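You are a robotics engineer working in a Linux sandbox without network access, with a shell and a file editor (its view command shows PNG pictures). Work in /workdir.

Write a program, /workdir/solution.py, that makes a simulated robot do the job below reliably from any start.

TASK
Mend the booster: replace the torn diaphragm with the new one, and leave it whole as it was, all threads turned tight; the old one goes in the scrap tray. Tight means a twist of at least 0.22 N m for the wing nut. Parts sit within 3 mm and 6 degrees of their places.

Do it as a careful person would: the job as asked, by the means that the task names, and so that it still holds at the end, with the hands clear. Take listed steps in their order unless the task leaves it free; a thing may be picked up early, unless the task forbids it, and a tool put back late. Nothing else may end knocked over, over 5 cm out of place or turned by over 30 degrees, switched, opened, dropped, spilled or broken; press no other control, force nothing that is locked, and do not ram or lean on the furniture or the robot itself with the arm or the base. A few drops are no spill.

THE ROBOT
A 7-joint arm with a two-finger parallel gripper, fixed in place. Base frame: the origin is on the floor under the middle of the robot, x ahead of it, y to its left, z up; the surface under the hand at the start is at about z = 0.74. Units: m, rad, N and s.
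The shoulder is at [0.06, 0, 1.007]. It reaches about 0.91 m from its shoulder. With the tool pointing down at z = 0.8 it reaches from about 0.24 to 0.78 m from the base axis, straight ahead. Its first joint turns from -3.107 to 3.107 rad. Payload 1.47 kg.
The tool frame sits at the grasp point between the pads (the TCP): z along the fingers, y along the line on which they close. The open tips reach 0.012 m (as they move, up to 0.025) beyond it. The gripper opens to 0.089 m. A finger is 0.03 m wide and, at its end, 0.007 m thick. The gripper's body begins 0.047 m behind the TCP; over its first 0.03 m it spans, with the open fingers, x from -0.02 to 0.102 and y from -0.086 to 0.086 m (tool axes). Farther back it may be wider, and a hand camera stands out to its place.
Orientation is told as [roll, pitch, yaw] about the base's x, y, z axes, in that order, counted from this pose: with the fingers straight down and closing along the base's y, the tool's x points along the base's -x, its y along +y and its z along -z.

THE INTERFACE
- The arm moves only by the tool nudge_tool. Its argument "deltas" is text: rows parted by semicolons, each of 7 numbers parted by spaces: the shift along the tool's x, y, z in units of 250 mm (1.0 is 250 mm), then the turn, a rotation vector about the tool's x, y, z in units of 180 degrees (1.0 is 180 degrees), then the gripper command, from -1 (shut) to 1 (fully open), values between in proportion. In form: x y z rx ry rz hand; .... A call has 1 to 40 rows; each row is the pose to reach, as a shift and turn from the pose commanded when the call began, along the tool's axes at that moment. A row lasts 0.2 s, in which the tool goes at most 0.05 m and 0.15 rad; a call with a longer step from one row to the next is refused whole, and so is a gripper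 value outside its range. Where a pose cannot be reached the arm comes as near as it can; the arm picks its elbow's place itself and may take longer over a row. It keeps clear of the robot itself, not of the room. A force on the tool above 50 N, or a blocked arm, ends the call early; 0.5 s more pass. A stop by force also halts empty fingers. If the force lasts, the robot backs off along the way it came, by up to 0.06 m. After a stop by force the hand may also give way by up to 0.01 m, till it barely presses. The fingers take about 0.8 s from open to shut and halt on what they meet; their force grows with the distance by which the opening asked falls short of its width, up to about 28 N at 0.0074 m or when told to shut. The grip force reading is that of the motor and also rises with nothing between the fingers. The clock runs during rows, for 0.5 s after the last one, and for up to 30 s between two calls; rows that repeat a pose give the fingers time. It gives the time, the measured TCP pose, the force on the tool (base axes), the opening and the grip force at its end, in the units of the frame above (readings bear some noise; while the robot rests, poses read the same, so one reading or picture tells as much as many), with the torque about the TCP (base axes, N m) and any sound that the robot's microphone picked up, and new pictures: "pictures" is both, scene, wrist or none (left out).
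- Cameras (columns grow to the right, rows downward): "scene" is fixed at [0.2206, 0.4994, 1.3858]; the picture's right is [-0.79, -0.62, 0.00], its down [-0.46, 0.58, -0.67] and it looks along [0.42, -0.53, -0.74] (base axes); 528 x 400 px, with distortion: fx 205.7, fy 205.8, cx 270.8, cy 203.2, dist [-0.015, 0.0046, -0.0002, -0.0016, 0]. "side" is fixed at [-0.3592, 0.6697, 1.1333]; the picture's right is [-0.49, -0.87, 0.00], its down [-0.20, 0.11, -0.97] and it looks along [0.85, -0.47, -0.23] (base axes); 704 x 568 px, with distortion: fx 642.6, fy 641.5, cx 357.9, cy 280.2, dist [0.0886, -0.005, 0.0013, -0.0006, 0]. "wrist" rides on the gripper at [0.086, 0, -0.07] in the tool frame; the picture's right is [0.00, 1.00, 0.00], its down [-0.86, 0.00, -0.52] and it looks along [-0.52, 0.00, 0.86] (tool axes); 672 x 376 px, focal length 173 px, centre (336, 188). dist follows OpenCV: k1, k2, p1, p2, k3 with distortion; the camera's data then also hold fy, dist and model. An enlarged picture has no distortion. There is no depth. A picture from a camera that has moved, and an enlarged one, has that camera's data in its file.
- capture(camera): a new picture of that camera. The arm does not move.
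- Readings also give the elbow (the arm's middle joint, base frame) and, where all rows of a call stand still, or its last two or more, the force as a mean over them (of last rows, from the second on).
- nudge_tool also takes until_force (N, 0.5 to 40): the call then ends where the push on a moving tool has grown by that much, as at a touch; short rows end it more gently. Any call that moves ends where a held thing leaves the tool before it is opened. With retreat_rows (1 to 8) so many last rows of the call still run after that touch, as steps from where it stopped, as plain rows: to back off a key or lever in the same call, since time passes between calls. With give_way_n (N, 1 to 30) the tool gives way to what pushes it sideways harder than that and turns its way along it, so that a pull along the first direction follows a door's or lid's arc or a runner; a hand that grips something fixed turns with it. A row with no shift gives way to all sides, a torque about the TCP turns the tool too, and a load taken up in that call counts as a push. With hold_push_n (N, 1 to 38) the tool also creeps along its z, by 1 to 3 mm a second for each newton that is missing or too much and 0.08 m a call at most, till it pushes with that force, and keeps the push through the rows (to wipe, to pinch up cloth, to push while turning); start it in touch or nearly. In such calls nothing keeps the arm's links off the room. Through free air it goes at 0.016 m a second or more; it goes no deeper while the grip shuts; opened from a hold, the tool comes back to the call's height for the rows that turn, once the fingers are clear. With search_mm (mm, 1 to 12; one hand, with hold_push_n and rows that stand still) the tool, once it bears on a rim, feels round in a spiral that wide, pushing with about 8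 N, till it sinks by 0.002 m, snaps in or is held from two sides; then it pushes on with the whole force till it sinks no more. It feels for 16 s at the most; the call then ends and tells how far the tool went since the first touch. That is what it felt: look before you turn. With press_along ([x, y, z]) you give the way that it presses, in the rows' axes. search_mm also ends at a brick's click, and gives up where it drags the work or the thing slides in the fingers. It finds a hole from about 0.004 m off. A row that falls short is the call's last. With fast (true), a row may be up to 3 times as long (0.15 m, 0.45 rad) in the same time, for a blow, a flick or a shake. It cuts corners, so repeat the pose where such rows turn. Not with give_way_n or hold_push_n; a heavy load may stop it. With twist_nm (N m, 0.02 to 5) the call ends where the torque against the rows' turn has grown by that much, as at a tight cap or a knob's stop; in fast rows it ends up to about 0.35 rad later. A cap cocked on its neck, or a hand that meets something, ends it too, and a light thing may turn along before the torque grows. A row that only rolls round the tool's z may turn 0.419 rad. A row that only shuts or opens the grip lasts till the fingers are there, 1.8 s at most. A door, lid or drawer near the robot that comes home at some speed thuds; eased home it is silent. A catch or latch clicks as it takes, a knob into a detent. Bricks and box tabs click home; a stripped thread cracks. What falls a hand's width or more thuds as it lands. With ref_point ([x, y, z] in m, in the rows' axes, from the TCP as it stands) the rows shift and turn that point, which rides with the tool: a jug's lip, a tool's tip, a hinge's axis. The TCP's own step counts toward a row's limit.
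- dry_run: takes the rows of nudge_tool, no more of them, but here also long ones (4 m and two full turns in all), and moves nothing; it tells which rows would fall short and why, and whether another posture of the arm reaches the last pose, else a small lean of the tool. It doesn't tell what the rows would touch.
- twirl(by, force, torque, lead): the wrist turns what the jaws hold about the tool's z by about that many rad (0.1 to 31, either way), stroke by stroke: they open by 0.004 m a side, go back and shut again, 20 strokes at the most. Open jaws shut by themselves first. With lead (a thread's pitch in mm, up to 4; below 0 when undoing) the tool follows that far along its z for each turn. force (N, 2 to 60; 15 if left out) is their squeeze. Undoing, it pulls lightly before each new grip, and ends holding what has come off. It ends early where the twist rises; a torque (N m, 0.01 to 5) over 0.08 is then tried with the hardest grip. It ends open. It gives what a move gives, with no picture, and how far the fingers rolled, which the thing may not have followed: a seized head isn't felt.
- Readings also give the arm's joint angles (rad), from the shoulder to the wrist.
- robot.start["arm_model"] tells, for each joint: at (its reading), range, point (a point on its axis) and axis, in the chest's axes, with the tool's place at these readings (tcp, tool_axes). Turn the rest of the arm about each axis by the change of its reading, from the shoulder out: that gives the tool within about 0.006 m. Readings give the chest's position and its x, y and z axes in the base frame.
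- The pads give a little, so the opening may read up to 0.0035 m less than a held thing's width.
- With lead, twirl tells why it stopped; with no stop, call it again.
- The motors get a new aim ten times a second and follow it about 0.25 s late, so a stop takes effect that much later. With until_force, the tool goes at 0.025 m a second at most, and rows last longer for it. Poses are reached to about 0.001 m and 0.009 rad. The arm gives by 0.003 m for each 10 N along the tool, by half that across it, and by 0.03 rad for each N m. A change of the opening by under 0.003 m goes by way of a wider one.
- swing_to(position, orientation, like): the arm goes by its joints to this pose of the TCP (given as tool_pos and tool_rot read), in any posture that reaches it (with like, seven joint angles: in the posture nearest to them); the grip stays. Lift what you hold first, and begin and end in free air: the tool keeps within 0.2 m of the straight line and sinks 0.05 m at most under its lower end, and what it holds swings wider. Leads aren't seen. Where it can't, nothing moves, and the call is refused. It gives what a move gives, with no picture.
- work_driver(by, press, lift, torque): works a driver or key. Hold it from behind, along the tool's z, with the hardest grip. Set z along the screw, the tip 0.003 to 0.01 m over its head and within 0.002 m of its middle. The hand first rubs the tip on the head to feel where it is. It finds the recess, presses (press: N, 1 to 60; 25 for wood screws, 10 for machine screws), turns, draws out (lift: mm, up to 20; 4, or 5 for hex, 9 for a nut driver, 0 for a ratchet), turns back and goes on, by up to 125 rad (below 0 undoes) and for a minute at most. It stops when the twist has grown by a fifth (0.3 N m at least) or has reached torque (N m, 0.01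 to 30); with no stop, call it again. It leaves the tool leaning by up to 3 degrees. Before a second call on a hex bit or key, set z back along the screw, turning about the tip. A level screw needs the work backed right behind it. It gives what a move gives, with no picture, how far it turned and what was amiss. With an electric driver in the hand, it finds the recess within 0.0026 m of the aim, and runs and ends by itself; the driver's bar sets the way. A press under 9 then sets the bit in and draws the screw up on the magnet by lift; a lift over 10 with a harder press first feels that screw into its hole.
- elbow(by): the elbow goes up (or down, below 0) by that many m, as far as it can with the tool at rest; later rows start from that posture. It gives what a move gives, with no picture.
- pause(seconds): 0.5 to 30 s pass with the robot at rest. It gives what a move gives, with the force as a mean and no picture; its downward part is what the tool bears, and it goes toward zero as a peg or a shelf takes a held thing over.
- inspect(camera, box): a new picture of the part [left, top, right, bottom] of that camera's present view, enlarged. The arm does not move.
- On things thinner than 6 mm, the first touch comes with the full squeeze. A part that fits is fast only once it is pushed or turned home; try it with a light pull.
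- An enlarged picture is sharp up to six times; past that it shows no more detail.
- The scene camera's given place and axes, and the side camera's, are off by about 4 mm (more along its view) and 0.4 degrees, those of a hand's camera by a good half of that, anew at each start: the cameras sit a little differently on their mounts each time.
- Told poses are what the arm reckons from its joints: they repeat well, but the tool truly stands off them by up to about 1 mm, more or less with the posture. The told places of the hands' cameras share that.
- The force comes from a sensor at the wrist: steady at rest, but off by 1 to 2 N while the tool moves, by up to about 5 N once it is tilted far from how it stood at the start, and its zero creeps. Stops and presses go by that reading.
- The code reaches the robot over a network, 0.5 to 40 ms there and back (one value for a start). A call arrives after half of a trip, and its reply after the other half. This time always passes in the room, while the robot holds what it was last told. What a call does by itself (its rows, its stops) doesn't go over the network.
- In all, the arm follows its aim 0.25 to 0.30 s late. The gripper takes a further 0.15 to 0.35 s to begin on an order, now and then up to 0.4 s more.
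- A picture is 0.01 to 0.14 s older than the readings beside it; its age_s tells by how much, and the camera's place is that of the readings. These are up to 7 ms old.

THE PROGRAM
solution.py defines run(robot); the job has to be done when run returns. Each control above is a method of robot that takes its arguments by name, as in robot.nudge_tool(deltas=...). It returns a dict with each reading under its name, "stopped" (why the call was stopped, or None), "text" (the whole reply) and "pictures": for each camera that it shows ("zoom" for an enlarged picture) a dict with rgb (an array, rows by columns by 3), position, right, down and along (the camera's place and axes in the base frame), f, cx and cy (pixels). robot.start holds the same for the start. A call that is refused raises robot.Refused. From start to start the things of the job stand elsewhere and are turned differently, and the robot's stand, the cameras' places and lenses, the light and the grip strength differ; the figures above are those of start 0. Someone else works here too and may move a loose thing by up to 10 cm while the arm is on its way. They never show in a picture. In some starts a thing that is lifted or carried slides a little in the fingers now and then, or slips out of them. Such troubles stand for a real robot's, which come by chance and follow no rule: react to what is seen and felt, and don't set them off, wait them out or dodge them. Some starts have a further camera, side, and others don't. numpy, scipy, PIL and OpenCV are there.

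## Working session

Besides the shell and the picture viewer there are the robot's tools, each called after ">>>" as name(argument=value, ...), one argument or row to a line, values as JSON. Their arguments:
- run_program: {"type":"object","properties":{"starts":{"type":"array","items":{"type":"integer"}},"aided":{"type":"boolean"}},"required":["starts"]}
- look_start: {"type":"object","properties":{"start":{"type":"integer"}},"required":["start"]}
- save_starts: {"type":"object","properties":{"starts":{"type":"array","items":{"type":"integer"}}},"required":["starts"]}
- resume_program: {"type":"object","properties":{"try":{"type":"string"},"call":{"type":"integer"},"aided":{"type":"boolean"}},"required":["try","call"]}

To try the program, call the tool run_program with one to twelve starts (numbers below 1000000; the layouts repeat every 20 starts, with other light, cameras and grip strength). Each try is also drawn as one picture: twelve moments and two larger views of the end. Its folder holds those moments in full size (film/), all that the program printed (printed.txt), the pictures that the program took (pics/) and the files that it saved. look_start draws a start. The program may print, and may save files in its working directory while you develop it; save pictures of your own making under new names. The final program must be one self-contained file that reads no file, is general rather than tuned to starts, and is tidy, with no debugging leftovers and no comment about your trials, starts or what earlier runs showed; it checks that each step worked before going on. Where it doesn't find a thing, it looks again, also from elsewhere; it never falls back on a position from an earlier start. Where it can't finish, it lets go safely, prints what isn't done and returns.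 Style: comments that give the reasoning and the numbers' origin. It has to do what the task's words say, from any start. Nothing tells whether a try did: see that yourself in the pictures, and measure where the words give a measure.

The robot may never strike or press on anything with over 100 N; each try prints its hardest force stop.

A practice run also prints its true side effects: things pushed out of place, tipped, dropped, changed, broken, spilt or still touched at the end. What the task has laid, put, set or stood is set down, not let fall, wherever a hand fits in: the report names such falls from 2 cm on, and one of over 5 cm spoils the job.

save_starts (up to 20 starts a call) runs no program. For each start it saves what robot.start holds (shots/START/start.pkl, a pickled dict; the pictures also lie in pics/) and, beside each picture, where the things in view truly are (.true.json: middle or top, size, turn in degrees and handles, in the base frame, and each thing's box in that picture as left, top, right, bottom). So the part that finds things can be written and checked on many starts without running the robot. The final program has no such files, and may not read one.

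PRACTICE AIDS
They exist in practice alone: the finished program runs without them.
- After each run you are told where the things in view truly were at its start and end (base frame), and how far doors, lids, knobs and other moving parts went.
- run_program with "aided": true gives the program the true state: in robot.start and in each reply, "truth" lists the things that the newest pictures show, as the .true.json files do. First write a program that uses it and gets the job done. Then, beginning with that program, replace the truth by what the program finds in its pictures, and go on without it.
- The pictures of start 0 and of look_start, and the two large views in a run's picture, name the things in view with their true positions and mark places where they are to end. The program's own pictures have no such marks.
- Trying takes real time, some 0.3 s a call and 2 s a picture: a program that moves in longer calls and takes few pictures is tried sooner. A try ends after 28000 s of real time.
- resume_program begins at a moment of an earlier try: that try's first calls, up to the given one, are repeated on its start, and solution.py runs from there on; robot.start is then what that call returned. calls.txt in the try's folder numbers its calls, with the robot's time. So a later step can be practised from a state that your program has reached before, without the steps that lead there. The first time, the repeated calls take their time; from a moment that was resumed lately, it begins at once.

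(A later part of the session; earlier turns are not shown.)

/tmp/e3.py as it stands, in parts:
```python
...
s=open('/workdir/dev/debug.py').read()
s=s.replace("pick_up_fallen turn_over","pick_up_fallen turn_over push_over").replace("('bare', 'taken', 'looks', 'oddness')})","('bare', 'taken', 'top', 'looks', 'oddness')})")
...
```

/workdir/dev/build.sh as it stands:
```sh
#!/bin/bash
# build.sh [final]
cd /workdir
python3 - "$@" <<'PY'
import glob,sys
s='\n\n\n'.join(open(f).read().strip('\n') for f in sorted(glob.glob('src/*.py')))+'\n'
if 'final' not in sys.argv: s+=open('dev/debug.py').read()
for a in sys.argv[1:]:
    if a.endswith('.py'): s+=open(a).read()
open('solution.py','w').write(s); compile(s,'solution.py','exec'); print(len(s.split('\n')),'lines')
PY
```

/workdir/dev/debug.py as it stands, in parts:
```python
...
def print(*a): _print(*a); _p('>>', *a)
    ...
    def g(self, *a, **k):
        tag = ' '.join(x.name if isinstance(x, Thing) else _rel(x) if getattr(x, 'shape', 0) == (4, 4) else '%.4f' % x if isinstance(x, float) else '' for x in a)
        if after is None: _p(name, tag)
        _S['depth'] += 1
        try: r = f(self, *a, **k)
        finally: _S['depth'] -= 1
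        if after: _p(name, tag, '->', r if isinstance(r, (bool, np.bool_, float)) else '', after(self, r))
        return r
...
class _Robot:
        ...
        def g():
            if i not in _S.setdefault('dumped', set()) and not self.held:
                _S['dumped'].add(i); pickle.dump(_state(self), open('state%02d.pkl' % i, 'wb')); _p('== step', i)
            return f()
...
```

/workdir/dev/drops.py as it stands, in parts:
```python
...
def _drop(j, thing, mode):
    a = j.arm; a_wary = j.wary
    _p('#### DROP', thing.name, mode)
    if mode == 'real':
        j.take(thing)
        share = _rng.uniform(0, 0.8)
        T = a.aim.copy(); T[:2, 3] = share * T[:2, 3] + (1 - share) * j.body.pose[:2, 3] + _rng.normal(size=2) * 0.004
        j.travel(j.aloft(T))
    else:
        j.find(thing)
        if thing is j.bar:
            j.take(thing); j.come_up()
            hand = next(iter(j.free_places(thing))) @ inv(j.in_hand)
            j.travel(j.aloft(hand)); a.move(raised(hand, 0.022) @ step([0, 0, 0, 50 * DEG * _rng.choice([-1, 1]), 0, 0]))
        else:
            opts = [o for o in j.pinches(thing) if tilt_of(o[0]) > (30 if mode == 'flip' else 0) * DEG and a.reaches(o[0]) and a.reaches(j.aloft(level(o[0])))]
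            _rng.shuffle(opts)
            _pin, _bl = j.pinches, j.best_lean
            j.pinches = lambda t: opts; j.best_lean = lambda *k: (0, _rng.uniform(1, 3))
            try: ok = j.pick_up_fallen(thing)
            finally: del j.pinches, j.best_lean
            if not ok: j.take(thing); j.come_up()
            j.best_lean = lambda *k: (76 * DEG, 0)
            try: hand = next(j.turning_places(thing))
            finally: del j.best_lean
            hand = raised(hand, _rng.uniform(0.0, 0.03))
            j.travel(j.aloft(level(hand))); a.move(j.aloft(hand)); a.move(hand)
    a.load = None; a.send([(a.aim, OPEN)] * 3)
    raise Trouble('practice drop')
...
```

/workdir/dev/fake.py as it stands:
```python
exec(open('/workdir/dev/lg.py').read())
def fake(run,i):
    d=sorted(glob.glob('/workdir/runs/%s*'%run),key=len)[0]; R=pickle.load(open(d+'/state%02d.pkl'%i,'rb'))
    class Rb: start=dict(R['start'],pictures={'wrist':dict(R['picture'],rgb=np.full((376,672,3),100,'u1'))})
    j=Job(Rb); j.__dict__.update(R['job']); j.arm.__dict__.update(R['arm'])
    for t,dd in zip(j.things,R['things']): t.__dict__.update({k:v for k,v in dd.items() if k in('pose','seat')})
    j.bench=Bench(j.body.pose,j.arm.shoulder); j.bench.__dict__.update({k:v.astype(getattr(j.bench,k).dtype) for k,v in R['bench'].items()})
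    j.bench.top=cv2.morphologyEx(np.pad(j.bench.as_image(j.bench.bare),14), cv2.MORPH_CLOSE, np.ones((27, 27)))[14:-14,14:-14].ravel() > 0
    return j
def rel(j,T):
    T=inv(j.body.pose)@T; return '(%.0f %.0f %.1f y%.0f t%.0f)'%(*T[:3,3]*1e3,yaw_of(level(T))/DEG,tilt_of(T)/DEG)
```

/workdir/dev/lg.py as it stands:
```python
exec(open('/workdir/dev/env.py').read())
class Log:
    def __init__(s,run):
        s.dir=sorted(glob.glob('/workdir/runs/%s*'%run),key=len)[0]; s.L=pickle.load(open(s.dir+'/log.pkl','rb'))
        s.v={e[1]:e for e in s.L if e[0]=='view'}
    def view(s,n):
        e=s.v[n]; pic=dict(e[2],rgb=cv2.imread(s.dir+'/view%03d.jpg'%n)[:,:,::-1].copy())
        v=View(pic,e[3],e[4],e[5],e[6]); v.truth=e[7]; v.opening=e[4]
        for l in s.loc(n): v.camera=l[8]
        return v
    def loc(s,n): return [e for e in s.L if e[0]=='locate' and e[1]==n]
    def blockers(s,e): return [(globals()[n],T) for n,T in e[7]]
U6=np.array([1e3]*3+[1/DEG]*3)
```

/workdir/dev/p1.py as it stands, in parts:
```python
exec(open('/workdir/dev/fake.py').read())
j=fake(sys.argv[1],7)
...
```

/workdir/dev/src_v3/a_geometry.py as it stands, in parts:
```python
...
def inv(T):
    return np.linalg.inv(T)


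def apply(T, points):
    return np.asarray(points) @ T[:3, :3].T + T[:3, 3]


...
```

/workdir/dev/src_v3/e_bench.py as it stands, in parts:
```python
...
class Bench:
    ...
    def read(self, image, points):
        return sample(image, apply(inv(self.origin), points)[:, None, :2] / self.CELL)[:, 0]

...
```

```bash
cd /workdir; cat runs/025_start5/log.txt | cut -c1-200 | head -150
```

```text
   0.0 c203 >> Could not put on the new diaphragm: slipped
   0.0 c203 let_go 
 442.8 c205 == step 7
 442.8 c205 put_on new diaphragm
 442.8 c205   find new diaphragm
 445.9 c208         locate v38 NEW_DIAPHRAGM (4.7 -4.3 0.0 y30.1 t0.0) q0.50 moved [ 17.32   4.67   0.     0.     0.   -14.78]
 445.9 c208         locate v38 NEW_DIAPHRAGM (-11.2 -7.5 18.0 y0.0 t180.0) q0.64 moved [ 3.84 13.6   0.    0.    0.    0.51]
 445.9 c208         locate v38 NEW_DIAPHRAGM (-8.8 -7.0 26.0 y-9.6 t90.0) q0.84 moved [  0.67  19.57   0.     0.     0.   -54.52]
 445.9 c208         locate v38 NEW_DIAPHRAGM (4.6 -2.5 14.9 y57.1 t9.7) q0.67 moved [ 0.85  1.63 14.89  9.77  1.06 26.9 ]
 445.9 c208     recognise new diaphragm (-4.3 -19.8 0.0 y44.9 t0.0)   ->  (4.7 -4.3 0.0 y30.1 t0.0) q0.00
 455.3 c210         locate v39 NEW_DIAPHRAGM (7.0 -0.2 78.5 y-19.2 t0.0) q0.35 moved [  6.95  -0.23   0.     0.     0.   -19.2 ]
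 455.3 c210         locate v39 NEW_DIAPHRAGM (5.7 -0.1 96.5 y-76.0 t180.0) q0.32 moved [  5.67  -0.14   0.     0.     0.   -62.62]
 455.3 c210         locate v39 NEW_DIAPHRAGM (16.2 -8.3 104.5 y-0.2 t90.0) q0.25 moved [ 7.21 -8.27  0.    0.    0.   -0.16]
 455.3 c210         locate v39 NEW_DIAPHRAGM (7.3 -0.2 79.5 y-18.2 t0.1) q0.38 moved [ 0.28  0.1   0.99 -0.08 -0.04  1.05]
 455.3 c210     recognise new diaphragm (0.0 0.0 78.5 y0.0 t0.0)   ->  (7.3 -0.2 79.5 y-18.2 t0.1) q0.00
 455.3 c211         locate v40 NEW_DIAPHRAGM (-3.4 -4.4 65.9 y-13.2 t23.6) q0.37 moved [ -3.42  -4.42 -14.11 -12.15  20.25 -13.  ]
 455.3 c211         locate v40 NEW_DIAPHRAGM (-6.8 4.6 63.0 y-40.5 t29.7) q0.41 moved [ -4.48   8.65  -2.39  11.78  14.07 -23.26]
 455.3 c211     recognise new diaphragm (0.0 0.0 80.0 y0.0 t0.0)   ->  (-3.4 -4.4 65.9 y-13.2 t23.6) q0.00
 455.3 c212         locate v41 NEW_DIAPHRAGM (5.4 -2.6 85.3 y82.4 t30.8) q0.41 moved [  5.43  -2.61 -14.75   8.39  32.53  80.3 ]
 455.3 c212         locate v41 NEW_DIAPHRAGM (5.5 -2.7 85.5 y82.5 t31.2) q0.41 moved [-0.19  0.01  0.24  0.01  0.63 -0.05]
 486.0 c214         locate v42 NEW_DIAPHRAGM (5.7 -0.4 76.4 y90.1 t36.3) q0.20 moved [ 4.97 -3.64 -7.18 -6.85 13.91  3.19]
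 486.0 c214     recognise new diaphragm (0.0 0.0 100.0 y0.0 t0.0)   ->  (5.7 -2.8 85.7 y81.1 t30.7) q0.28
 490.7 c216         locate v43 NEW_DIAPHRAGM (11.6 0.9 109.7 y39.9 t9.2) q0.25 moved [ 11.6    0.93 -10.28   1.11   9.31  39.8 ]
 490.7 c216         locate v43 NEW_DIAPHRAGM (17.6 -3.7 100.3 y71.3 t28.7) q0.28 moved [  2.88  -8.05  -8.52 -14.81  20.83  28.92]
 490.7 c216     recognise new diaphragm (0.0 0.0 120.0 y0.0 t0.0)   ->  (17.6 -3.7 100.3 y71.3 t28.7) q0.00
 503.2 c218         locate v44 NEW_DIAPHRAGM (7.3 -13.2 129.6 y50.1 t27.8) q0.28 moved [  7.33 -13.21 -10.43  -3.52  28.46  49.08]
 503.2 c218         locate v44 NEW_DIAPHRAGM (15.1 -7.3 121.1 y41.0 t48.9) q0.33 moved [12.21 -2.99 -2.96 16.88 15.82 -5.83]
 503.2 c218     recognise new diaphragm (0.0 0.0 140.0 y0.0 t0.0)   ->  (15.1 -7.3 121.1 y41.0 t48.9) q0.00
 515.9 c220         locate v45 NEW_DIAPHRAGM (-8.1 -1.0 174.2 y44.0 t28.3) q0.12 moved [ -8.11  -1.02  14.25 -22.45  18.33  43.13]
 515.9 c220         locate v45 NEW_DIAPHRAGM (-8.2 -1.1 174.2 y41.5 t28.3) q0.12 moved [-0.08 -0.01 -0.13 -0.07  0.03 -2.52]
 515.9 c220     recognise new diaphragm (0.0 0.0 160.0 y0.0 t0.0)   ->  (-8.1 -1.0 174.2 y44.0 t28.3) q0.00
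 530.4 c222       locate v46 NEW_DIAPHRAGM (75.1 -136.1 0.0 y67.3 t0.0) q0.24 moved [ 0.02  2.57  0.    0.    0.   -7.66]
 530.4 c222       locate v46 NEW_DIAPHRAGM (7.2 3.3 0.0 y31.3 t0.0) q0.34 moved [-0.29 -0.18  0.    0.    0.    1.32]
 530.4 c222       locate v46 NEW_DIAPHRAGM (93.9 -133.2 0.0 y76.2 t0.0) q0.23 moved [-0.12 -0.8   0.    0.    0.    1.2 ]
 530.4 c222       locate v46 NEW_DIAPHRAGM (-11.6 -11.4 0.0 y30.3 t0.0) q0.23 moved [0.73 0.29 0.   0.   0.   0.26]
 530.4 c222       locate v46 NEW_DIAPHRAGM (-28.0 7.8 0.0 y59.6 t0.0) q0.22 moved [ 0.1   0.42  0.    0.    0.   -0.44]
 530.4 c222       locate v46 NEW_DIAPHRAGM (84.1 -131.2 18.0 y180.0 t180.0) q0.68 moved [ 1.76  1.23  0.    0.    0.   -0.06]
 530.4 c222       locate v46 NEW_DIAPHRAGM (-17.8 3.7 18.0 y90.0 t180.0) q0.44 moved [ 2.12  0.14  0.    0.    0.   -2.11]
 530.4 c222       locate v46 NEW_DIAPHRAGM (47.2 38.2 18.0 y0.0 t180.0) q0.21 moved [-1.21  2.84  0.    0.    0.   -3.73]
 530.4 c222       locate v46 NEW_DIAPHRAGM (47.3 -41.5 18.0 y56.3 t180.0) q0.25 moved [-3.71 -0.42  0.    0.    0.   -2.87]
 530.4 c222       locate v46 NEW_DIAPHRAGM (-36.5 -1.0 18.0 y90.0 t180.0) q0.20 moved [-1.14 -0.1   0.    0.    0.   -0.07]
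 530.4 c222       locate v46 NEW_DIAPHRAGM (-119.2 28.1 26.0 y77.3 t90.0) q0.34 moved [ 0.18 -0.11  0.    0.    0.    2.31]
 530.4 c222       locate v46 NEW_DIAPHRAGM (6.8 11.2 26.0 y-120.2 t90.0) q0.40 moved [ 0.2   0.14  0.    0.    0.   -0.16]
 530.4 c222       locate v46 NEW_DIAPHRAGM (-7.4 -12.3 26.0 y83.3 t90.0) q0.36 moved [-0.42 -3.86  0.    0.    0.    8.31]
 530.4 c222       locate v46 NEW_DIAPHRAGM (13.3 -42.7 26.0 y88.4 t90.0) q0.35 moved [-0.7  -1.8   0.    0.    0.   -1.64]
 530.4 c222       locate v46 NEW_DIAPHRAGM (-125.3 -23.1 26.0 y90.7 t90.0) q0.33 moved [-0.61 -0.07  0.    0.    0.    0.7 ]
 537.2 c224       elbow -0.13 -> -0.05 tool moved [ 0.14 -0.14 -0.1   0.    2.   -0.  ]
 537.2 c225         locate v47 NEW_DIAPHRAGM (85.1 -131.3 0.0 y61.0 t0.0) q0.18 moved [ -0.17  -0.9    0.     0.     0.   -28.98]
 537.2 c225         locate v47 NEW_DIAPHRAGM (83.5 -131.4 18.0 y-116.9 t180.0) q0.67 moved [-0.2   0.65  0.    0.    0.    0.5 ]
 537.2 c225         locate v47 NEW_DIAPHRAGM (94.7 -129.5 26.0 y-1.7 t90.0) q0.23 moved [  1.92  -1.6    0.    -0.    -0.   -91.68]
 542.2 c227       elbow -0.09 -> -0.07 tool moved [ 0.78 -0.35  0.5  -0.   -0.    0.  ]
 542.2 c228         locate v48 NEW_DIAPHRAGM (83.6 -131.9 18.2 y-106.0 t179.1) q0.68 moved [-0.58 -0.4   0.24 -0.87  0.13  0.09]
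 542.2 c228     recognise new diaphragm (84.1 -131.2 0.0 y89.9 t0.0)   ->  (83.8 -131.6 18.9 y62.0 t179.7) q0.63
 542.2 c228   pick_up_fallen new diaphragm
 551.4 c232     settle (84.2 -130.1 59.4 y-104.8 t38.0) ->  (84.1 -130.2 59.5 y-104.8 t38.1) F[-0.2 -0.4  0.3] Tz-0.03 w63.6 j7 -0.31 el 0.09
 553.3 c233     glide 0.7692 -> True (84.4 -129.8 29.6 y-104.8 t38.1) F[ 0.1 -0.4  0.7] Tz-0.04 w63.6 j7 -0.33 el 0.10
 556.5 c235     glide 0.7792 -> True (84.2 -130.4 39.2 y-104.8 t38.1) F[-0.4 -0.1 -0.3] Tz-0.01 w52.1 j7 -0.33 el 0.10
 559.8 c237   turn_over new diaphragm
 575.5 c242     settle (40.0 -140.0 45.2 y-165.0 t68.0) ->  (40.4 -140.8 44.9 y-164.8 t68.1) F[0.3 0.  0.2] Tz-0.02 w52.1 j7 2.91 el 0.13
 577.8 c243     touch_down 0.7649 -> False (39.5 -140.3 24.4 y-164.9 t68.1) F[ 0.4 -0.1  0.1] Tz0.00 w52.1 j7 2.96 el 0.16
 583.4 c246   find new diaphragm
 584.9 c247     elbow -0.22 -> -0.07 tool moved [ 0.12  0.19 -0.2   2.   -0.   -0.  ]
 588.0 c249       locate v49 NEW_DIAPHRAGM (34.9 -147.9 0.0 y15.7 t0.0) q0.26 moved [-3.07 -7.34  0.    0.    0.   15.65]
 588.0 c250         locate v50 NEW_DIAPHRAGM (22.4 -144.7 0.0 y75.5 t0.0) q0.77 moved [-13.97   8.04   0.     0.     0.    30.6 ]
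 588.0 c250     recognise new diaphragm (38.0 -140.5 0.0 y44.9 t0.0)   ->  (22.4 -144.7 0.0 y75.5 t0.0) q0.77
 588.0 c250   pick_up new diaphragm
 588.0 c250     best_grasp new diaphragm ->  [   0.      0.     31.27   -0.     -0.   -120.  ] w72 True
 594.3 c253     settle (22.4 -144.7 48.3 y-164.5 t0.0) ->  (22.9 -144.6 48.3 y-164.7 t0.2) F[ 0.3 -0.2  0.5] Tz0.01 w71.5 j7 1.13 el -0.01
 594.3 c254       locate v51 NEW_DIAPHRAGM (22.3 -144.5 0.0 y-44.1 t0.0) q0.62 moved [-0.27  0.06  0.    0.    0.    0.42]
 595.8 c255     glide 0.7710 -> True (22.8 -144.8 31.8 y-164.7 t0.2) F[0.1 0.1 0.4] Tz0.01 w71.5 j7 1.06 el -0.00
 597.5 c256     shut_on new diaphragm ->  (22.9 -145.0 31.8 y-164.7 t0.2) F[ 0.1 -0.2  0.7] Tz0.01 w51.6 j7 1.07 el -0.00
 598.4 c257     glide 0.7810 -> True (23.0 -145.2 41.2 y-164.7 t0.3) F[ 0.5 -0.2 -0.2] Tz0.01 w51.6 j7 1.11 el -0.01
 598.4 c257   insert new diaphragm 78.5000 72.0000
 606.1 c261         locate v52 NEW_DIAPHRAGM (1.3 -0.7 184.3 y119.8 t1.5) q0.85 moved [-0.73  0.03  1.44  0.   -1.48 -0.03]
 606.1 c261     check_hold  ->  [  0.1    0.03 -30.31  -1.75  -0.84 120.52] truth [0.435, 0.292, 0.932] y75.0 t0
 609.0 c263     settle (0.7 -0.1 197.1 y-0.5 t1.6) ->  (0.8 -0.6 197.7 y-0.7 t1.6) F[ 0.6 -0.3 -0.1] Tz0.01 w51.6 j7 -1.78 el 0.02
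 612.9 c264     glide 0.8565 -> True (1.4 -0.7 116.1 y-0.7 t1.6) F[ 0.2 -0.2 -0.2] Tz0.01 w51.6 j7 -1.95 el 0.06
 615.8 c267     settle (0.7 -0.1 116.8 y-0.5 t1.6) ->  (0.9 -0.1 116.6 y-0.2 t1.6) F[0.  0.  0.1] Tz0.01 w51.6 j7 -1.96 el 0.06
 615.8 c268         locate v53 NEW_DIAPHRAGM (0.0 -0.0 86.4 y120.4 t0.0) q0.89 moved [-0.1  -0.    0.11  0.   -0.02  0.03]
 615.8 c268     check_hold  ->  [  0.     0.03 -30.2   -1.77  -0.85 120.55] truth [0.435, 0.293, 0.834] y75.0 t2
 619.3 c269     touch_down 0.8484 -> False (1.3 0.3 104.2 y-0.3 t1.5) F[-0.9 -0.6  2.6] Tz-0.01 w51.6 j7 -1.97 el 0.07
 620.8 c270     touch_down 0.8419 -> True (1.2 0.3 103.7 y-0.2 t1.6) F[-0.5 -0.4  1.5] Tz0.00 w51.6 j7 -1.98 el 0.07
 630.0 c275     locate v54 NEW_DIAPHRAGM (0.1 0.4 73.6 y120.1 t1.2) q0.92 moved [ 0.05  0.18  0.11  0.93 -0.81 -0.25]
 630.0 c275 >> The booster is mended.
 630.0 c275 >> cpu 91
```

```bash
cd /workdir; cat > /tmp/plan.py <<'EOF'

SEED = 0
PLAN = [(n, 'real') for n in ('new', 'nut0', 'plate', 'head', 'bar', 'nut1', 'new', 'plate', 'head')]
EOF
dev/build.sh dev/drops.py /tmp/plan.py
```

```text
1880 lines
```

>>> run_program(
  starts=[0,1,2,3,4,6,7,13,16,19],
  aided=true,
)

```text
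start 0: the program ran to its end; ended at 4928 s after 1464 calls; force stops 0; side effects: dp diaphragm on the floor; dp bar was dropped, not set down; dp head was dropped, not set down; dp diaphragm was dropped, not set down; picture: runs/026_start0/film.png
truly, at the start (base frame, m): diaphragm middle [0.189, 0.36, 0.749], turned 89.0 degrees; valve plate middle [0.364, 0.364, 0.837], turned -45.0 degrees; pump head middle [0.364, 0.364, 0.86], turned -45.0 degrees; clamp bar middle [0.364, 0.364, 0.881], turned -45.0 degrees; wing nut middle [0.339, 0.39, 0.897], turned -45.0 degrees; wing nut middle [0.39, 0.339, 0.897], turned -45.0 degrees; torn diaphragm middle [0.364, 0.364, 0.821], turned -45.0 degrees; scrap top [0.541, 0.202, 0.744], turned -45.0 degrees
truly, at the end (base frame, m): diaphragm middle [0.044, 0.281, 0.009], turned -86.0 degrees; valve plate middle [0.39, 0.432, 0.751], turned -13.0 degrees; pump head middle [0.365, 0.194, 0.756], turned -45.0 degrees; clamp bar middle [0.479, 0.488, 0.745], turned -32.0 degrees; wing nut middle [0.251, 0.335, 0.751], turned 134.0 degrees; wing nut middle [0.28, 0.449, 0.751], turned 136.0 degrees; torn diaphragm middle [0.539, 0.201, 0.753], turned 87.0 degrees; scrap top [0.541, 0.202, 0.744], turned -45.0 degrees; scrap tray middle [0.541, 0.202, 0.752], turned -45.0 degrees; red plug middle [0.613, -0.054, 0.746], turned 45.0 degrees; black plug middle [0.67, -0.012, 0.746], turned 45.0 degrees; leaflet middle [0.613, 0.52, 0.873], turned -57.0 degrees
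Could not practise new real: practice drop
Could not practise new real: the fingers missed the fallen new diaphragm
Could not practise new real: the fingers missed the fallen new diaphragm
FAILED new diaphragm real
Could not practise nut0 real: practice drop
Could not practise nut0 real: the part slipped out of the fingers
Could not practise plate real: practice drop
Could not practise plate real: the hand has no room to tip the valve plate over
Could not practise plate real: the hand has no room to tip the valve plate over
FAILED valve plate real
Could not practise head real: practice drop
Could not practise bar real: practice drop
Could not practise bar real: the hand has no room to tip the clamp bar over
Could not practise bar real: the hand has no room to tip the clamp bar over
FAILED clamp bar real
Could not practise nut1 real: the part slipped out of the fingers
Could not practise head real: practice drop
The booster is mended.
cpu 2475

start 1: the program ran to its end; ended at 894 s after 368 calls; force stops 0; side effects: dp diaphragm on the floor; dp head is still touched; picture: runs/026_start1/film.png
truly, at the start (base frame, m): diaphragm middle [0.472, 0.302, 0.749], turned -118.0 degrees; valve plate middle [0.435, 0.435, 0.837], turned -45.0 degrees; pump head middle [0.435, 0.435, 0.86], turned -45.0 degrees; clamp bar middle [0.435, 0.435, 0.881], turned -45.0 degrees; wing nut middle [0.409, 0.46, 0.897], turned -45.0 degrees; wing nut middle [0.46, 0.41, 0.897], turned -45.0 degrees; torn diaphragm middle [0.435, 0.435, 0.821], turned -45.0 degrees; scrap top [0.612, 0.272, 0.744], turned -45.0 degrees; scrap tray middle [0.612, 0.272, 0.752], turned -45.0 degrees
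truly, at the end (base frame, m): diaphragm middle [0.193, 0.312, 0.009], turned 71.0 degrees; valve plate middle [0.322, 0.604, 0.747], turned -45.0 degrees; pump head middle [0.509, 0.162, 0.821], turned -84.0 degrees; clamp bar middle [0.333, 0.285, 0.745], turned -93.0 degrees; wing nut middle [0.321, 0.407, 0.751], turned 136.0 degrees; wing nut middle [0.35, 0.519, 0.751], turned 134.0 degrees; torn diaphragm middle [0.611, 0.272, 0.753], turned 180.0 degrees; scrap top [0.612, 0.272, 0.744], turned -45.0 degrees; scrap tray middle [0.612, 0.272, 0.752], turned -45.0 degrees; red plug middle [0.684, 0.016, 0.746], turned 45.0 degrees; black plug middle [0.74, 0.059, 0.746], turned 45.0 degrees; blue plug middle [0.723, -0.072, 0.746], turned 45.0 degrees; yellow plug middle [0.779, -0.03, 0.746], turned 45.0 degrees
Could not practise new real: practice drop
Could not practise new real: the hand has no room to turn the new diaphragm over
Could not practise new real: the hand has no room to turn the new diaphragm over
Could not practise new real: the hand has no room to turn the new diaphragm over
Could not practise new real: the hand has no room to turn the new diaphragm over
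Not done: practise new real; practise nut0 real; practise plate real; practise head real; practise bar real; practise nut1 real; practise new real; practise plate real; practise head real
cpu 243

start 2: the program ran to its end; ended at 4052 s after 1322 calls; force stops 1, the hardest at 50 N; side effects: dp nut1 is still touched; dp bar was dropped, not set down; dp diaphragm was dropped, not set down; dp head was dropped, not set down; picture: runs/026_start2/film.png
truly, at the start (base frame, m): diaphragm middle [0.174, 0.466, 0.749], turned 103.0 degrees; valve plate middle [0.399, 0.4, 0.837], turned -45.0 degrees; pump head middle [0.399, 0.4, 0.86], turned -45.0 degrees; clamp bar middle [0.399, 0.4, 0.881], turned -45.0 degrees; wing nut middle [0.374, 0.425, 0.897], turned -45.0 degrees; wing nut middle [0.425, 0.374, 0.897], turned -45.0 degrees; torn diaphragm middle [0.399, 0.4, 0.821], turned -45.0 degrees; scrap top [0.576, 0.237, 0.744], turned -45.0 degrees; scrap tray middle [0.576, 0.237, 0.752], turned -45.0 degrees
truly, at the end (base frame, m): diaphragm middle [0.346, 0.251, 0.749], turned 79.0 degrees; valve plate middle [0.32, 0.288, 0.757], turned 49.0 degrees; pump head middle [0.259, 0.343, 0.756], turned -45.0 degrees; clamp bar middle [0.286, 0.513, 0.745], turned 135.0 degrees; wing nut middle [0.398, 0.407, 0.82], turned 146.0 degrees; wing nut middle [0.053, 0.078, 0.151], turned -50.0 degrees; torn diaphragm middle [0.576, 0.238, 0.753], turned 90.0 degrees; scrap top [0.576, 0.237, 0.744], turned -45.0 degrees; scrap tray middle [0.576, 0.237, 0.752], turned -45.0 degrees; leaflet middle [0.52, 0.636, 0.873], turned -40.0 degrees
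Could not practise new real: practice drop
Could not practise new real: the part slipped out of the fingers
Could not practise nut0 real: practice drop
Could not practise nut0 real: the hand gets no proper grip on the first wing nut
Could not practise nut0 real: the hand gets no proper grip on the first wing nut
FAILED first wing nut real
Could not practise plate real: practice drop
Could not practise head real: practice drop
Could not practise bar real: practice drop
Could not practise nut1 real: practice drop
Could not practise nut1 real: the second wing nut is nowhere to be seen
Could not practise nut1 real: the part slipped out of the fingers
FAILED second wing nut real
Could not practise new real: practice drop
Could not practise new real: the part slipped out of the fingers
Could not practise plate real: practice drop
Could not practise plate real: the hand has no room to tip the valve plate over
Could not practise plate real: the hand met something on its way
FAILED valve plate real
Could not practise head real: practice drop
The booster is mended.
cpu 1890

start 3: the program ran to its end; ended at 2258 s after 833 calls; force stops 0; side effects: none; picture: runs/026_start3/film.png
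truly, at the start (base frame, m): diaphragm middle [0.43, -0.089, 0.749], turned 148.0 degrees; valve plate middle [0.565, -0.1, 0.837], turned -90.0 degrees; pump head middle [0.565, -0.1, 0.86], turned -90.0 degrees; clamp bar middle [0.565, -0.1, 0.881], turned -90.0 degrees; wing nut middle [0.565, -0.064, 0.897], turned -90.0 degrees; wing nut middle [0.565, -0.136, 0.897], turned -90.0 degrees; torn diaphragm middle [0.565, -0.1, 0.821], turned -90.0 degrees; scrap top [0.575, -0.34, 0.744], turned -90.0 degrees; scrap tray middle [0.575, -0.34, 0.752], turned -90.0 degrees
truly, at the end (base frame, m): diaphragm middle [0.424, -0.321, 0.749], turned 150.0 degrees; valve plate middle [0.565, 0.06, 0.747], turned -90.0 degrees; pump head middle [0.445, -0.221, 0.756], turned -90.0 degrees; clamp bar middle [0.464, 0.0, 0.745], turned 90.0 degrees; wing nut middle [0.5, -0.14, 0.751], turned -92.0 degrees; wing nut middle [0.563, -0.089, 0.82], turned 153.0 degrees; torn diaphragm middle [0.574, -0.341, 0.753], turned -45.0 degrees; scrap top [0.575, -0.34, 0.744], turned -90.0 degrees; scrap tray middle [0.575, -0.34, 0.752], turned -90.0 degrees; red plug middle [0.445, -0.572, 0.746], turned 0.0 degrees; black plug middle [0.515, -0.582, 0.746], turned 0.0 degrees; leaflet middle [0.861, -0.113, 0.873], turned -94.0 degrees
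Could not practise new real: practice drop
Could not practise nut0 real: practice drop
Could not practise nut0 real: the hand has no room to take the first wing nut
Could not practise nut0 real: the hand has no room to take the first wing nut
FAILED first wing nut real
Could not practise plate real: practice drop
Could not practise head real: practice drop
Could not practise bar real: practice drop
Could not practise nut1 real: practice drop
Could not practise nut1 real: the second wing nut is nowhere to be seen
Could not practise nut1 real: the hand gets no proper grip on the second wing nut
FAILED second wing nut real
Could not practise new real: practice drop
Could not practise plate real: practice drop
Could not practise head real: practice drop
The booster is mended.
cpu 891

start 4: the program ran to its end; ended at 2534 s after 924 calls; force stops 0; side effects: dp head on the floor; dp diaphragm was dropped, not set down; dp bar was dropped, not set down; dp head was dropped, not set down; picture: runs/026_start4/film.png
truly, at the start (base frame, m): diaphragm middle [0.506, -0.147, 0.749], turned 69.0 degrees; valve plate middle [0.615, -0.1, 0.837], turned -90.0 degrees; pump head middle [0.615, -0.1, 0.86], turned -90.0 degrees; clamp bar middle [0.615, -0.1, 0.881], turned -90.0 degrees; wing nut middle [0.615, -0.064, 0.897], turned -90.0 degrees; wing nut middle [0.615, -0.136, 0.897], turned -90.0 degrees; torn diaphragm middle [0.615, -0.1, 0.821], turned -90.0 degrees; scrap top [0.625, -0.34, 0.744], turned -90.0 degrees
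truly, at the end (base frame, m): diaphragm middle [0.635, 0.04, 0.749], turned 90.0 degrees; valve plate middle [0.711, -0.077, 0.747], turned -130.0 degrees; pump head middle [0.208, 0.691, 0.016], turned 94.0 degrees; clamp bar middle [0.556, 0.06, 0.745], turned -90.0 degrees; wing nut middle [0.61, -0.096, 0.824], turned -35.0 degrees; wing nut middle [0.516, -0.04, 0.751], turned 89.0 degrees; torn diaphragm middle [0.626, -0.34, 0.753], turned -90.0 degrees; scrap top [0.625, -0.34, 0.744], turned -90.0 degrees; leaflet middle [0.851, -0.053, 0.873], turned -99.0 degrees; scrap tray middle [0.625, -0.34, 0.752], turned -90.0 degrees
Could not practise new real: practice drop
Could not practise nut0 real: practice drop
Could not practise nut0 real: the hand gets no proper grip on the first wing nut
Could not practise nut0 real: the hand gets no proper grip on the first wing nut
FAILED first wing nut real
Could not practise plate real: practice drop
Could not practise plate real: the fingers met something beside the fallen valve plate
Could not practise plate real: the fingers met something beside the fallen valve plate
FAILED valve plate real
Could not practise head real: practice drop
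Could not practise head real: the pump head is nowhere to be seen
Could not practise head real: the pump head is nowhere to be seen
FAILED pump head real
Could not practise bar real: practice drop
Could not practise nut1 real: practice drop
Could not practise new real: practice drop
The booster is mended.
cpu 1032

start 6: the program ran to its end; ended at 2559 s after 892 calls; force stops 0; side effects: dp nut0 is still touched; dp head was dropped, not set down; dp bar was dropped, not set down; dp diaphragm was dropped, not set down; picture: runs/026_start6/film.png
truly, at the start (base frame, m): diaphragm middle [0.36, 0.49, 0.749], turned 108.0 degrees; valve plate middle [0.435, 0.293, 0.837], turned -45.0 degrees; pump head middle [0.435, 0.293, 0.86], turned -45.0 degrees; clamp bar middle [0.435, 0.293, 0.881], turned -45.0 degrees; wing nut middle [0.409, 0.319, 0.897], turned -45.0 degrees; wing nut middle [0.46, 0.268, 0.897], turned -45.0 degrees; torn diaphragm middle [0.435, 0.293, 0.821], turned -45.0 degrees; scrap top [0.612, 0.131, 0.744], turned -45.0 degrees
truly, at the end (base frame, m): diaphragm middle [0.494, 0.59, 0.749], turned 17.0 degrees; valve plate middle [0.464, 0.202, 0.753], turned -1.0 degrees; pump head middle [0.321, 0.209, 0.756], turned -46.0 degrees; clamp bar middle [0.323, 0.407, 0.745], turned 135.0 degrees; wing nut middle [0.085, 0.079, 0.151], turned 119.0 degrees; wing nut middle [0.408, 0.18, 0.751], turned -52.0 degrees; torn diaphragm middle [0.611, 0.132, 0.753], turned -90.0 degrees; scrap top [0.612, 0.131, 0.744], turned -45.0 degrees; scrap tray middle [0.612, 0.131, 0.752], turned -45.0 degrees
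Could not take off the valve plate: the part slipped out of the fingers
Could not practise new real: practice drop
Could not practise new real: the fingers missed the fallen new diaphragm
Could not practise new real: the fingers missed the fallen new diaphragm
FAILED new diaphragm real
Could not practise nut0 real: practice drop
Could not practise nut0 real: the hand gets no proper grip on the first wing nut
Could not practise nut0 real: the hand gets no proper grip on the first wing nut
FAILED first wing nut real
Could not practise plate real: practice drop
Could not practise plate real: the hand gets no proper grip on the valve plate
Could not practise plate real: the hand gets no proper grip on the valve plate
FAILED valve plate real
Could not practise head real: practice drop
Could not practise bar real: practice drop
Could not practise nut1 real: the hand has no room to take the second wing nut
Could not practise nut1 real: the hand has no room to take the second wing nut
Could not practise nut1 real: the hand has no room to take the second wing nut
FAILED second wing nut real
Could not practise head real: practice drop
The booster is mended.
cpu 1068

start 7: the program ran to its end; ended at 3329 s after 998 calls; force stops 0; side effects: none; picture: runs/026_start7/film.png
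truly, at the start (base frame, m): diaphragm middle [0.439, 0.258, 0.749], turned -125.0 degrees; valve plate middle [0.364, 0.364, 0.837], turned -45.0 degrees; pump head middle [0.364, 0.364, 0.86], turned -45.0 degrees; clamp bar middle [0.364, 0.364, 0.881], turned -45.0 degrees; wing nut middle [0.339, 0.39, 0.897], turned -45.0 degrees; wing nut middle [0.39, 0.339, 0.897], turned -45.0 degrees; torn diaphragm middle [0.364, 0.364, 0.821], turned -45.0 degrees; scrap top [0.541, 0.202, 0.744], turned -45.0 degrees; scrap tray middle [0.541, 0.202, 0.752], turned -45.0 degrees; leaflet middle [0.597, 0.409, 0.873], turned -43.0 degrees
truly, at the end (base frame, m): diaphragm middle [0.556, 0.288, 0.749], turned -77.0 degrees; valve plate middle [0.272, 0.31, 0.765], turned -83.0 degrees; pump head middle [0.126, 0.455, 0.756], turned -47.0 degrees; clamp bar middle [0.252, 0.479, 0.745], turned -45.0 degrees; wing nut middle [0.376, 0.349, 0.825], turned -7.0 degrees; wing nut middle [0.356, 0.321, 0.757], turned -43.0 degrees; torn diaphragm middle [0.54, 0.2, 0.753], turned 88.0 degrees; scrap top [0.539, 0.2, 0.744], turned -43.0 degrees; leaflet middle [0.601, 0.414, 0.873], turned -42.0 degrees; scrap tray middle [0.539, 0.2, 0.752], turned -43.0 degrees
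Could not practise new real: practice drop
Could not practise new real: the hand gets no proper grip on the new diaphragm
Could not practise new real: the hand gets no proper grip on the new diaphragm
FAILED new diaphragm real
Could not practise nut0 real: practice drop
Could not practise nut0 real: the hand gets no proper grip on the first wing nut
Could not practise nut0 real: the hand has no room to take the first wing nut
FAILED first wing nut real
Could not practise plate real: practice drop
Could not practise plate real: the fingers met something beside the fallen valve plate
Could not practise plate real: the fingers met something beside the fallen valve plate
FAILED valve plate real
Could not practise head real: the pump head is nowhere to be seen
Could not practise head real: the pump head is nowhere to be seen
Could not practise head real: the pump head is nowhere to be seen
FAILED pump head real
Could not practise bar real: practice drop
Could not practise nut1 real: practice drop
Could not practise nut1 real: the hand has no room to take the second wing nut
Could not practise nut1 real: the hand has no room to take the second wing nut
FAILED second wing nut real
The booster is mended.
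cpu 1631

start 13: the program ran to its end; ended at 3688 s after 1100 calls; force stops 0; side effects: dp bar was dropped, not set down; dp head was dropped, not set down; picture: runs/026_start13/film.png
truly, at the start (base frame, m): diaphragm middle [0.677, -0.102, 0.749], turned -157.0 degrees; valve plate middle [0.665, 0.0, 0.837], turned -90.0 degrees; pump head middle [0.665, 0.0, 0.86], turned -90.0 degrees; clamp bar middle [0.665, 0.0, 0.881], turned -90.0 degrees; wing nut middle [0.665, 0.036, 0.897], turned -90.0 degrees; wing nut middle [0.665, -0.036, 0.897], turned -90.0 degrees; torn diaphragm middle [0.665, 0.0, 0.821], turned -90.0 degrees; scrap top [0.675, -0.24, 0.744], turned -90.0 degrees
truly, at the end (base frame, m): diaphragm middle [0.667, 0.008, 0.828], turned -14.0 degrees; valve plate middle [0.56, -0.089, 0.754], turned 160.0 degrees; pump head middle [0.522, -0.02, 0.76], turned 90.0 degrees; clamp bar middle [0.665, 0.161, 0.745], turned -90.0 degrees; wing nut middle [0.565, 0.06, 0.751], turned -90.0 degrees; wing nut middle [0.537, -0.056, 0.747], turned -66.0 degrees; torn diaphragm middle [0.675, -0.24, 0.753], turned 135.0 degrees; scrap top [0.675, -0.24, 0.744], turned -90.0 degrees; scrap tray middle [0.675, -0.24, 0.752], turned -90.0 degrees; leaflet middle [0.852, 0.073, 0.873], turned -92.0 degrees
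Could not practise new real: practice drop
Could not practise new real: the hand has no room to take the new diaphragm
Could not practise new real: the hand has no room to take the new diaphragm
FAILED new diaphragm real
Could not practise nut0 real: practice drop
Could not practise plate real: practice drop
Could not practise plate real: the hand has no room to tip the valve plate over
Could not practise plate real: the hand has no room to tip the valve plate over
FAILED valve plate real
Could not practise head real: practice drop
Could not practise bar real: practice drop
Could not practise nut1 real: the hand gets no proper grip on the second wing nut
Could not practise nut1 real: the second wing nut is nowhere to be seen
Could not practise nut1 real: the second wing nut is nowhere to be seen
FAILED second wing nut real
Could not practise head real: practice drop
The booster is mended.
cpu 1875

start 16: the program ran to its end; ended at 4302 s after 1212 calls; force stops 0; side effects: dp diaphragm on the floor; dp valves on the floor; dp head on the floor; picture: runs/026_start16/film.png
truly, at the start (base frame, m): diaphragm middle [0.578, 0.42, 0.749], turned -88.0 degrees; valve plate middle [0.615, 0.2, 0.837], turned -90.0 degrees; pump head middle [0.615, 0.2, 0.86], turned -90.0 degrees; clamp bar middle [0.615, 0.2, 0.881], turned -90.0 degrees; wing nut middle [0.615, 0.236, 0.897], turned -90.0 degrees; wing nut middle [0.615, 0.164, 0.897], turned -90.0 degrees; torn diaphragm middle [0.615, 0.2, 0.821], turned -90.0 degrees; scrap top [0.625, -0.04, 0.744], turned -90.0 degrees
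truly, at the end (base frame, m): diaphragm middle [-3.43, 2.433, 0.009], turned -149.0 degrees; valve plate middle [-0.171, -0.46, 0.007], turned 80.0 degrees; pump head middle [0.003, 1.626, 0.016], turned 105.0 degrees; clamp bar middle [0.705, 0.277, 0.745], turned -57.0 degrees; wing nut middle [0.592, 0.26, 0.753], turned 68.0 degrees; wing nut middle [0.615, 0.08, 0.751], turned -90.0 degrees; torn diaphragm middle [0.625, -0.039, 0.753], turned 135.0 degrees; scrap top [0.625, -0.04, 0.744], turned -90.0 degrees; leaflet middle [0.896, 0.177, 0.873], turned -98.0 degrees; scrap tray middle [0.625, -0.04, 0.752], turned -90.0 degrees
Could not practise new real: practice drop
Could not practise new real: the new diaphragm is nowhere to be seen
Could not practise new real: the new diaphragm is nowhere to be seen
FAILED new diaphragm real
Could not practise nut0 real: practice drop
Could not practise plate real: practice drop
Could not practise plate real: the hand has no room to tip the valve plate over
Could not practise plate real: the hand has no room to tip the valve plate over
FAILED valve plate real
Could not practise head real: practice drop
Could not practise head real: the pump head is nowhere to be seen
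Could not practise head real: the pump head is nowhere to be seen
FAILED pump head real
Could not practise bar real: practice drop
Could not practise bar real: the arm does not reach that far
Could not practise bar real: the arm does not reach that far
FAILED clamp bar real
Could not practise nut1 real: the hand gets no proper grip on the second wing nut
Could not practise nut1 real: the hand gets no proper grip on the second wing nut
Could not practise nut1 real: the hand gets no proper grip on the second wing nut
FAILED second wing nut real
The booster is mended.
cpu 2338

start 19: the program ran to its end; ended at 3458 s after 1159 calls; force stops 0; side effects: dp head on the floor; picture: runs/026_start19/film.png
truly, at the start (base frame, m): diaphragm middle [0.332, 0.4, 0.749], turned 12.0 degrees; valve plate middle [0.506, 0.364, 0.837], turned -45.0 degrees; pump head middle [0.506, 0.364, 0.86], turned -45.0 degrees; clamp bar middle [0.506, 0.364, 0.881], turned -45.0 degrees; wing nut middle [0.48, 0.39, 0.897], turned -45.0 degrees; wing nut middle [0.531, 0.339, 0.897], turned -45.0 degrees; torn diaphragm middle [0.506, 0.364, 0.821], turned -45.0 degrees; scrap top [0.598, 0.277, 0.744], turned 52.0 degrees
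truly, at the end (base frame, m): diaphragm middle [0.492, 0.181, 0.749], turned -44.0 degrees; valve plate middle [0.465, 0.287, 0.747], turned -53.0 degrees; pump head middle [0.58, -0.598, 0.016], turned -142.0 degrees; clamp bar middle [0.478, 0.322, 0.754], turned -20.0 degrees; wing nut middle [0.393, 0.336, 0.751], turned -46.0 degrees; wing nut middle [0.42, 0.45, 0.751], turned -44.0 degrees; torn diaphragm middle [0.588, 0.285, 0.753], turned -33.0 degrees; scrap top [0.596, 0.273, 0.744], turned 50.0 degrees; scrap tray middle [0.596, 0.273, 0.752], turned 50.0 degrees; red plug middle [0.754, -0.054, 0.746], turned 45.0 degrees; black plug middle [0.811, -0.012, 0.746], turned 45.0 degrees; leaflet middle [0.695, 0.577, 0.873], turned -37.0 degrees
Could not practise new real: practice drop
Could not practise new real: the part slipped out of the fingers
Could not practise nut0 real: practice drop
Could not practise nut0 real: the part slipped out of the fingers
Could not practise plate real: practice drop
Could not practise plate real: the hand gets no proper grip on the valve plate
Could not practise plate real: the hand gets no proper grip on the valve plate
FAILED valve plate real
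Could not practise head real: practice drop
Could not practise head real: the pump head is nowhere to be seen
Could not practise head real: the pump head is nowhere to be seen
FAILED pump head real
Could not practise bar real: practice drop
Could not practise bar real: the hand has no room to tip the clamp bar over
Could not practise bar real: the hand has no room to tip the clamp bar over
FAILED clamp bar real
Could not practise nut1 real: practice drop
Could not practise new real: practice drop
Could not practise new real: the part slipped out of the fingers
The booster is mended.
cpu 1581
```

```bash
cd /workdir; cat > dev/dr.py <<'EOF'
exec(open('/workdir/dev/fake.py').read())
import re
for d in sorted(glob.glob('/workdir/runs/%s*'%sys.argv[1])):
    r=os.path.basename(d); g=Log(r); j=fake(r,1); txt=open(d+'/log.txt').read()
    for part in txt.split('#### DROP ')[1:]:
        head=part.split('\n')[0]; name=' '.join(head.split()[:-1])
        if 'practice drop' not in part: continue
        part=part.split('practice drop')[1].split('== step')[0]
        vs=[int(v) for v in re.findall(r'locate v(\d+)',part)]
        nm={'new diaphragm':'diaphragm'}.get(name,'wing nut' if 'nut' in name else name)
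        seen=[]
        for v in sorted(set(vs)):
            for t in g.v[v][7] or []:
                if t['name']==nm:
                    p=apply(inv(j.body.pose),t['centre'])*1e3; s='(%.0f %.0f %.0f t%s)'%(*p,t.get('tilt'))
                    if not any(np.linalg.norm(p-q)<4 and t.get('tilt')==k for q,k,_,_ in seen) and not (nm=='wing nut' and t.get('tilt')==0 and abs(p[2]-11)<2): seen.append((p,t.get('tilt'),s,v))
        out='OK' if '#### OK' in part else 'FAIL '+'; '.join(sorted(set(x.split(': ')[1].replace(name,'X') for x in re.findall(r'Could not.*',part))))
        print(r[4:],name,'v%d'%vs[0] if vs else '',' '.join('%s@%d'%(s[2],s[3]) for s in seen[:4]),out)
EOF
python3 dev/dr.py 026
```

```text
start0 new diaphragm v40 (-168 -285 -731 t180)@40 FAIL the fingers missed the fallen X
start0 first wing nut v113 (120 -140 7 t92)@113 (-45 -127 7 t90)@124 (-61 -99 194 t0)@166 OK
start0 valve plate v170 (-29 67 11 t10)@170 FAIL the hand has no room to tip the X over
start0 pump head v246 (107 -83 16 t0)@246 (41 -140 170 t0)@248 (42 -139 16 t0)@249 OK
start0 clamp bar v252 (-6 169 5 t0)@252 FAIL the hand has no room to tip the X over
start0 pump head v538 (48 -94 17 t2)@538 (122 -119 135 t2)@547 (121 -119 16 t0)@548 OK
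start1 new diaphragm v40 (-85 -258 -731 t180)@40 FAIL the hand has no room to turn the X over
start13 new diaphragm v40 (-9 1 90 t27)@40 FAIL the hand has no room to take the X
start13 first wing nut v46 (-62 -100 194 t0)@71 OK
start13 valve plate v75 (88 -106 10 t8)@75 FAIL the hand has no room to tip the X over
start13 pump head v191 (-93 -127 20 t134)@191 (-157 -115 16 t0)@213 (-161 -100 106 t0)@216 (-161 -100 16 t0)@217 OK
start13 clamp bar v220 (-279 -68 5 t0)@220 (-161 -0 135 t0)@271 (-161 -0 5 t0)@272 OK
start13 pump head v393 (-124 -75 16 t0)@393 (19 -141 175 t0)@396 (20 -143 20 t9)@397 OK
start16 new diaphragm v40 (-639 -1362 -714 t90)@40 (-2230 -4047 -731 t0)@41 FAIL the X is nowhere to be seen
start16 first wing nut v122 (-60 -23 13 t90)@122 (120 0 194 t0)@135 OK
start16 valve plate v139 (660 -785 -733 t180)@139 FAIL the hand has no room to tip the X over
start16 pump head v396 (-1426 -613 -724 t0)@396 FAIL the X is nowhere to be seen
start16 clamp bar v435 (-77 90 5 t180)@435 FAIL the arm does not reach that far
start19 new diaphragm v40 (136 -96 9 t180)@40 (-241 -141 26 t90)@59 (-227 -120 9 t0)@62 (-221 -89 9 t0)@64 OK
start19 first wing nut v73 (-27 -193 7 t90)@73 (-58 -116 7 t90)@85 (-168 -177 7 t90)@88 (-59 -100 194 t0)@102 OK
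start19 valve plate v106 (26 -83 7 t180)@106 FAIL the hand gets no proper grip on the X
start19 pump head v120 (731 -629 -724 t0)@120 FAIL the X is nowhere to be seen
start19 clamp bar v156 (10 -49 14 t165)@156 FAIL the hand has no room to tip the X over
start19 second wing nut v320 (-122 -0 194 t0)@359 OK
start19 new diaphragm v363 (161 -9 30 t90)@363 (129 -127 9 t180)@366 (136 -147 9 t0)@369 (126 -179 9 t0)@372 OK
start2 new diaphragm v40 (-103 -94 8 t180)@40 (-155 -94 8 t0)@53 (-190 -20 10 t8)@56 (-139 -78 142 t1)@63 OK
start2 first wing nut v70 (-7 5 79 t79)@70 FAIL the hand gets no proper grip on the X
start2 valve plate v167 (-147 81 6 t180)@167 (-32 -129 6 t0)@173 (-48 -135 25 t90)@176 (-83 -125 6 t0)@179 OK
start2 pump head v187 (109 -87 15 t0)@187 (159 -121 90 t0)@192 (158 -120 15 t0)@193 OK
start2 clamp bar v196 (-174 -32 9 t90)@196 (-171 -43 4 t0)@206 (-161 0 83 t0)@208 (-163 0 4 t0)@209 OK
start2 second wing nut v215 (-7 5 79 t79)@215 (-18 -473 -590 t0)@215 FAIL the X is nowhere to be seen; the part slipped out of the fingers
start2 new diaphragm v302 (-147 -167 8 t180)@302 (-146 -96 8 t0)@311 (60 -140 152 t0)@314 (60 -140 8 t0)@315 OK
start2 valve plate v318 (22 -135 16 t24)@318 FAIL the hand has no room to tip the X over; the hand met something on its way
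start2 pump head v433 (114 -87 15 t0)@433 (-60 -140 158 t0)@435 (-60 -140 15 t0)@436 OK
start3 new diaphragm v40 (-8 -145 9 t180)@40 (-182 -123 11 t7)@52 (-240 -100 68 t1)@56 (-239 -100 9 t0)@57 OK
start3 first wing nut v61  FAIL the hand has no room to take the X
start3 valve plate v65 (-145 19 15 t19)@65 (-220 -2 72 t1)@70 (-219 4 7 t0)@71 OK
start3 pump head v77 (174 -90 16 t0)@77 (121 -120 134 t0)@79 (121 -120 16 t0)@80 OK
start3 clamp bar v83 (-78 -89 10 t173)@83 (-99 -100 150 t174)@94 (-99 -100 5 t180)@95 (-99 -100 164 t180)@97 OK
start3 second wing nut v101 (7 -10 80 t90)@101 FAIL the X is nowhere to be seen; the hand gets no proper grip on the X
start3 new diaphragm v200 (-96 111 9 t0)@200 (222 -141 68 t0)@215 (221 -141 9 t0)@216 OK
start3 valve plate v219 (34 152 7 t0)@219 (-159 -0 139 t0)@229 (-160 -0 7 t0)@230 OK
start3 pump head v236 (6 -161 16 t0)@236 (122 -120 133 t0)@244 (121 -120 16 t0)@245 OK
start4 new diaphragm v40 (9 -17 88 t0)@40 (-141 -139 86 t1)@43 (-141 -139 10 t0)@44 OK
start4 first wing nut v47 (-10 -14 90 t0)@47 FAIL the hand gets no proper grip on the X
start4 valve plate v151 (-24 97 8 t180)@151 FAIL the fingers met something beside the fallen X
start4 pump head v165 (-791 -408 -723 t180)@165 FAIL the X is nowhere to be seen
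start4 clamp bar v204 (-58 -141 6 t180)@204 (-161 -59 126 t180)@214 (-161 -58 6 t180)@215 OK
start4 second wing nut v218 (-5 -4 85 t37)@218 (-274 6 12 t180)@218 (-59 -99 194 t1)@248 OK
start4 new diaphragm v252 (-152 -20 10 t180)@252 (128 -135 10 t0)@258 (-141 21 170 t0)@261 (-141 21 10 t0)@262 OK
start6 new diaphragm v45 (-168 251 9 t0)@45 FAIL the fingers missed the fallen X
start6 first wing nut v130 (-96 -399 -589 t0)@130 FAIL the hand gets no proper grip on the X
start6 valve plate v225 (94 -57 26 t90)@225 (85 -44 13 t167)@239 FAIL the hand gets no proper grip on the X
start6 pump head v245 (-87 -89 16 t0)@245 (-39 -139 169 t0)@251 (-40 -140 16 t0)@252 OK
start6 clamp bar v255 (-319 -36 5 t0)@255 (-159 0 138 t0)@298 (-159 1 5 t0)@299 OK
start6 pump head v305 (-26 -93 17 t2)@305 (-20 -140 176 t2)@307 (-21 -140 16 t0)@308 OK
start7 new diaphragm v40 (190 83 17 t161)@40 FAIL the hand gets no proper grip on the X
start7 first wing nut v95 (19 -2 85 t90)@95 FAIL the hand gets no proper grip on the X; the hand has no room to take the X
start7 valve plate v206 (41 -72 11 t8)@206 (-26 -108 25 t90)@217 FAIL the fingers met something beside the fallen X
start7 clamp bar v343 (-5 0 163 t0)@343 (-39 -119 188 t4)@347 (-160 1 140 t5)@348 (-160 1 5 t0)@349 OK
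start7 second wing nut v352 (19 -2 85 t90)@352 (25 -36 17 t0)@352 FAIL the hand has no room to take the X
```

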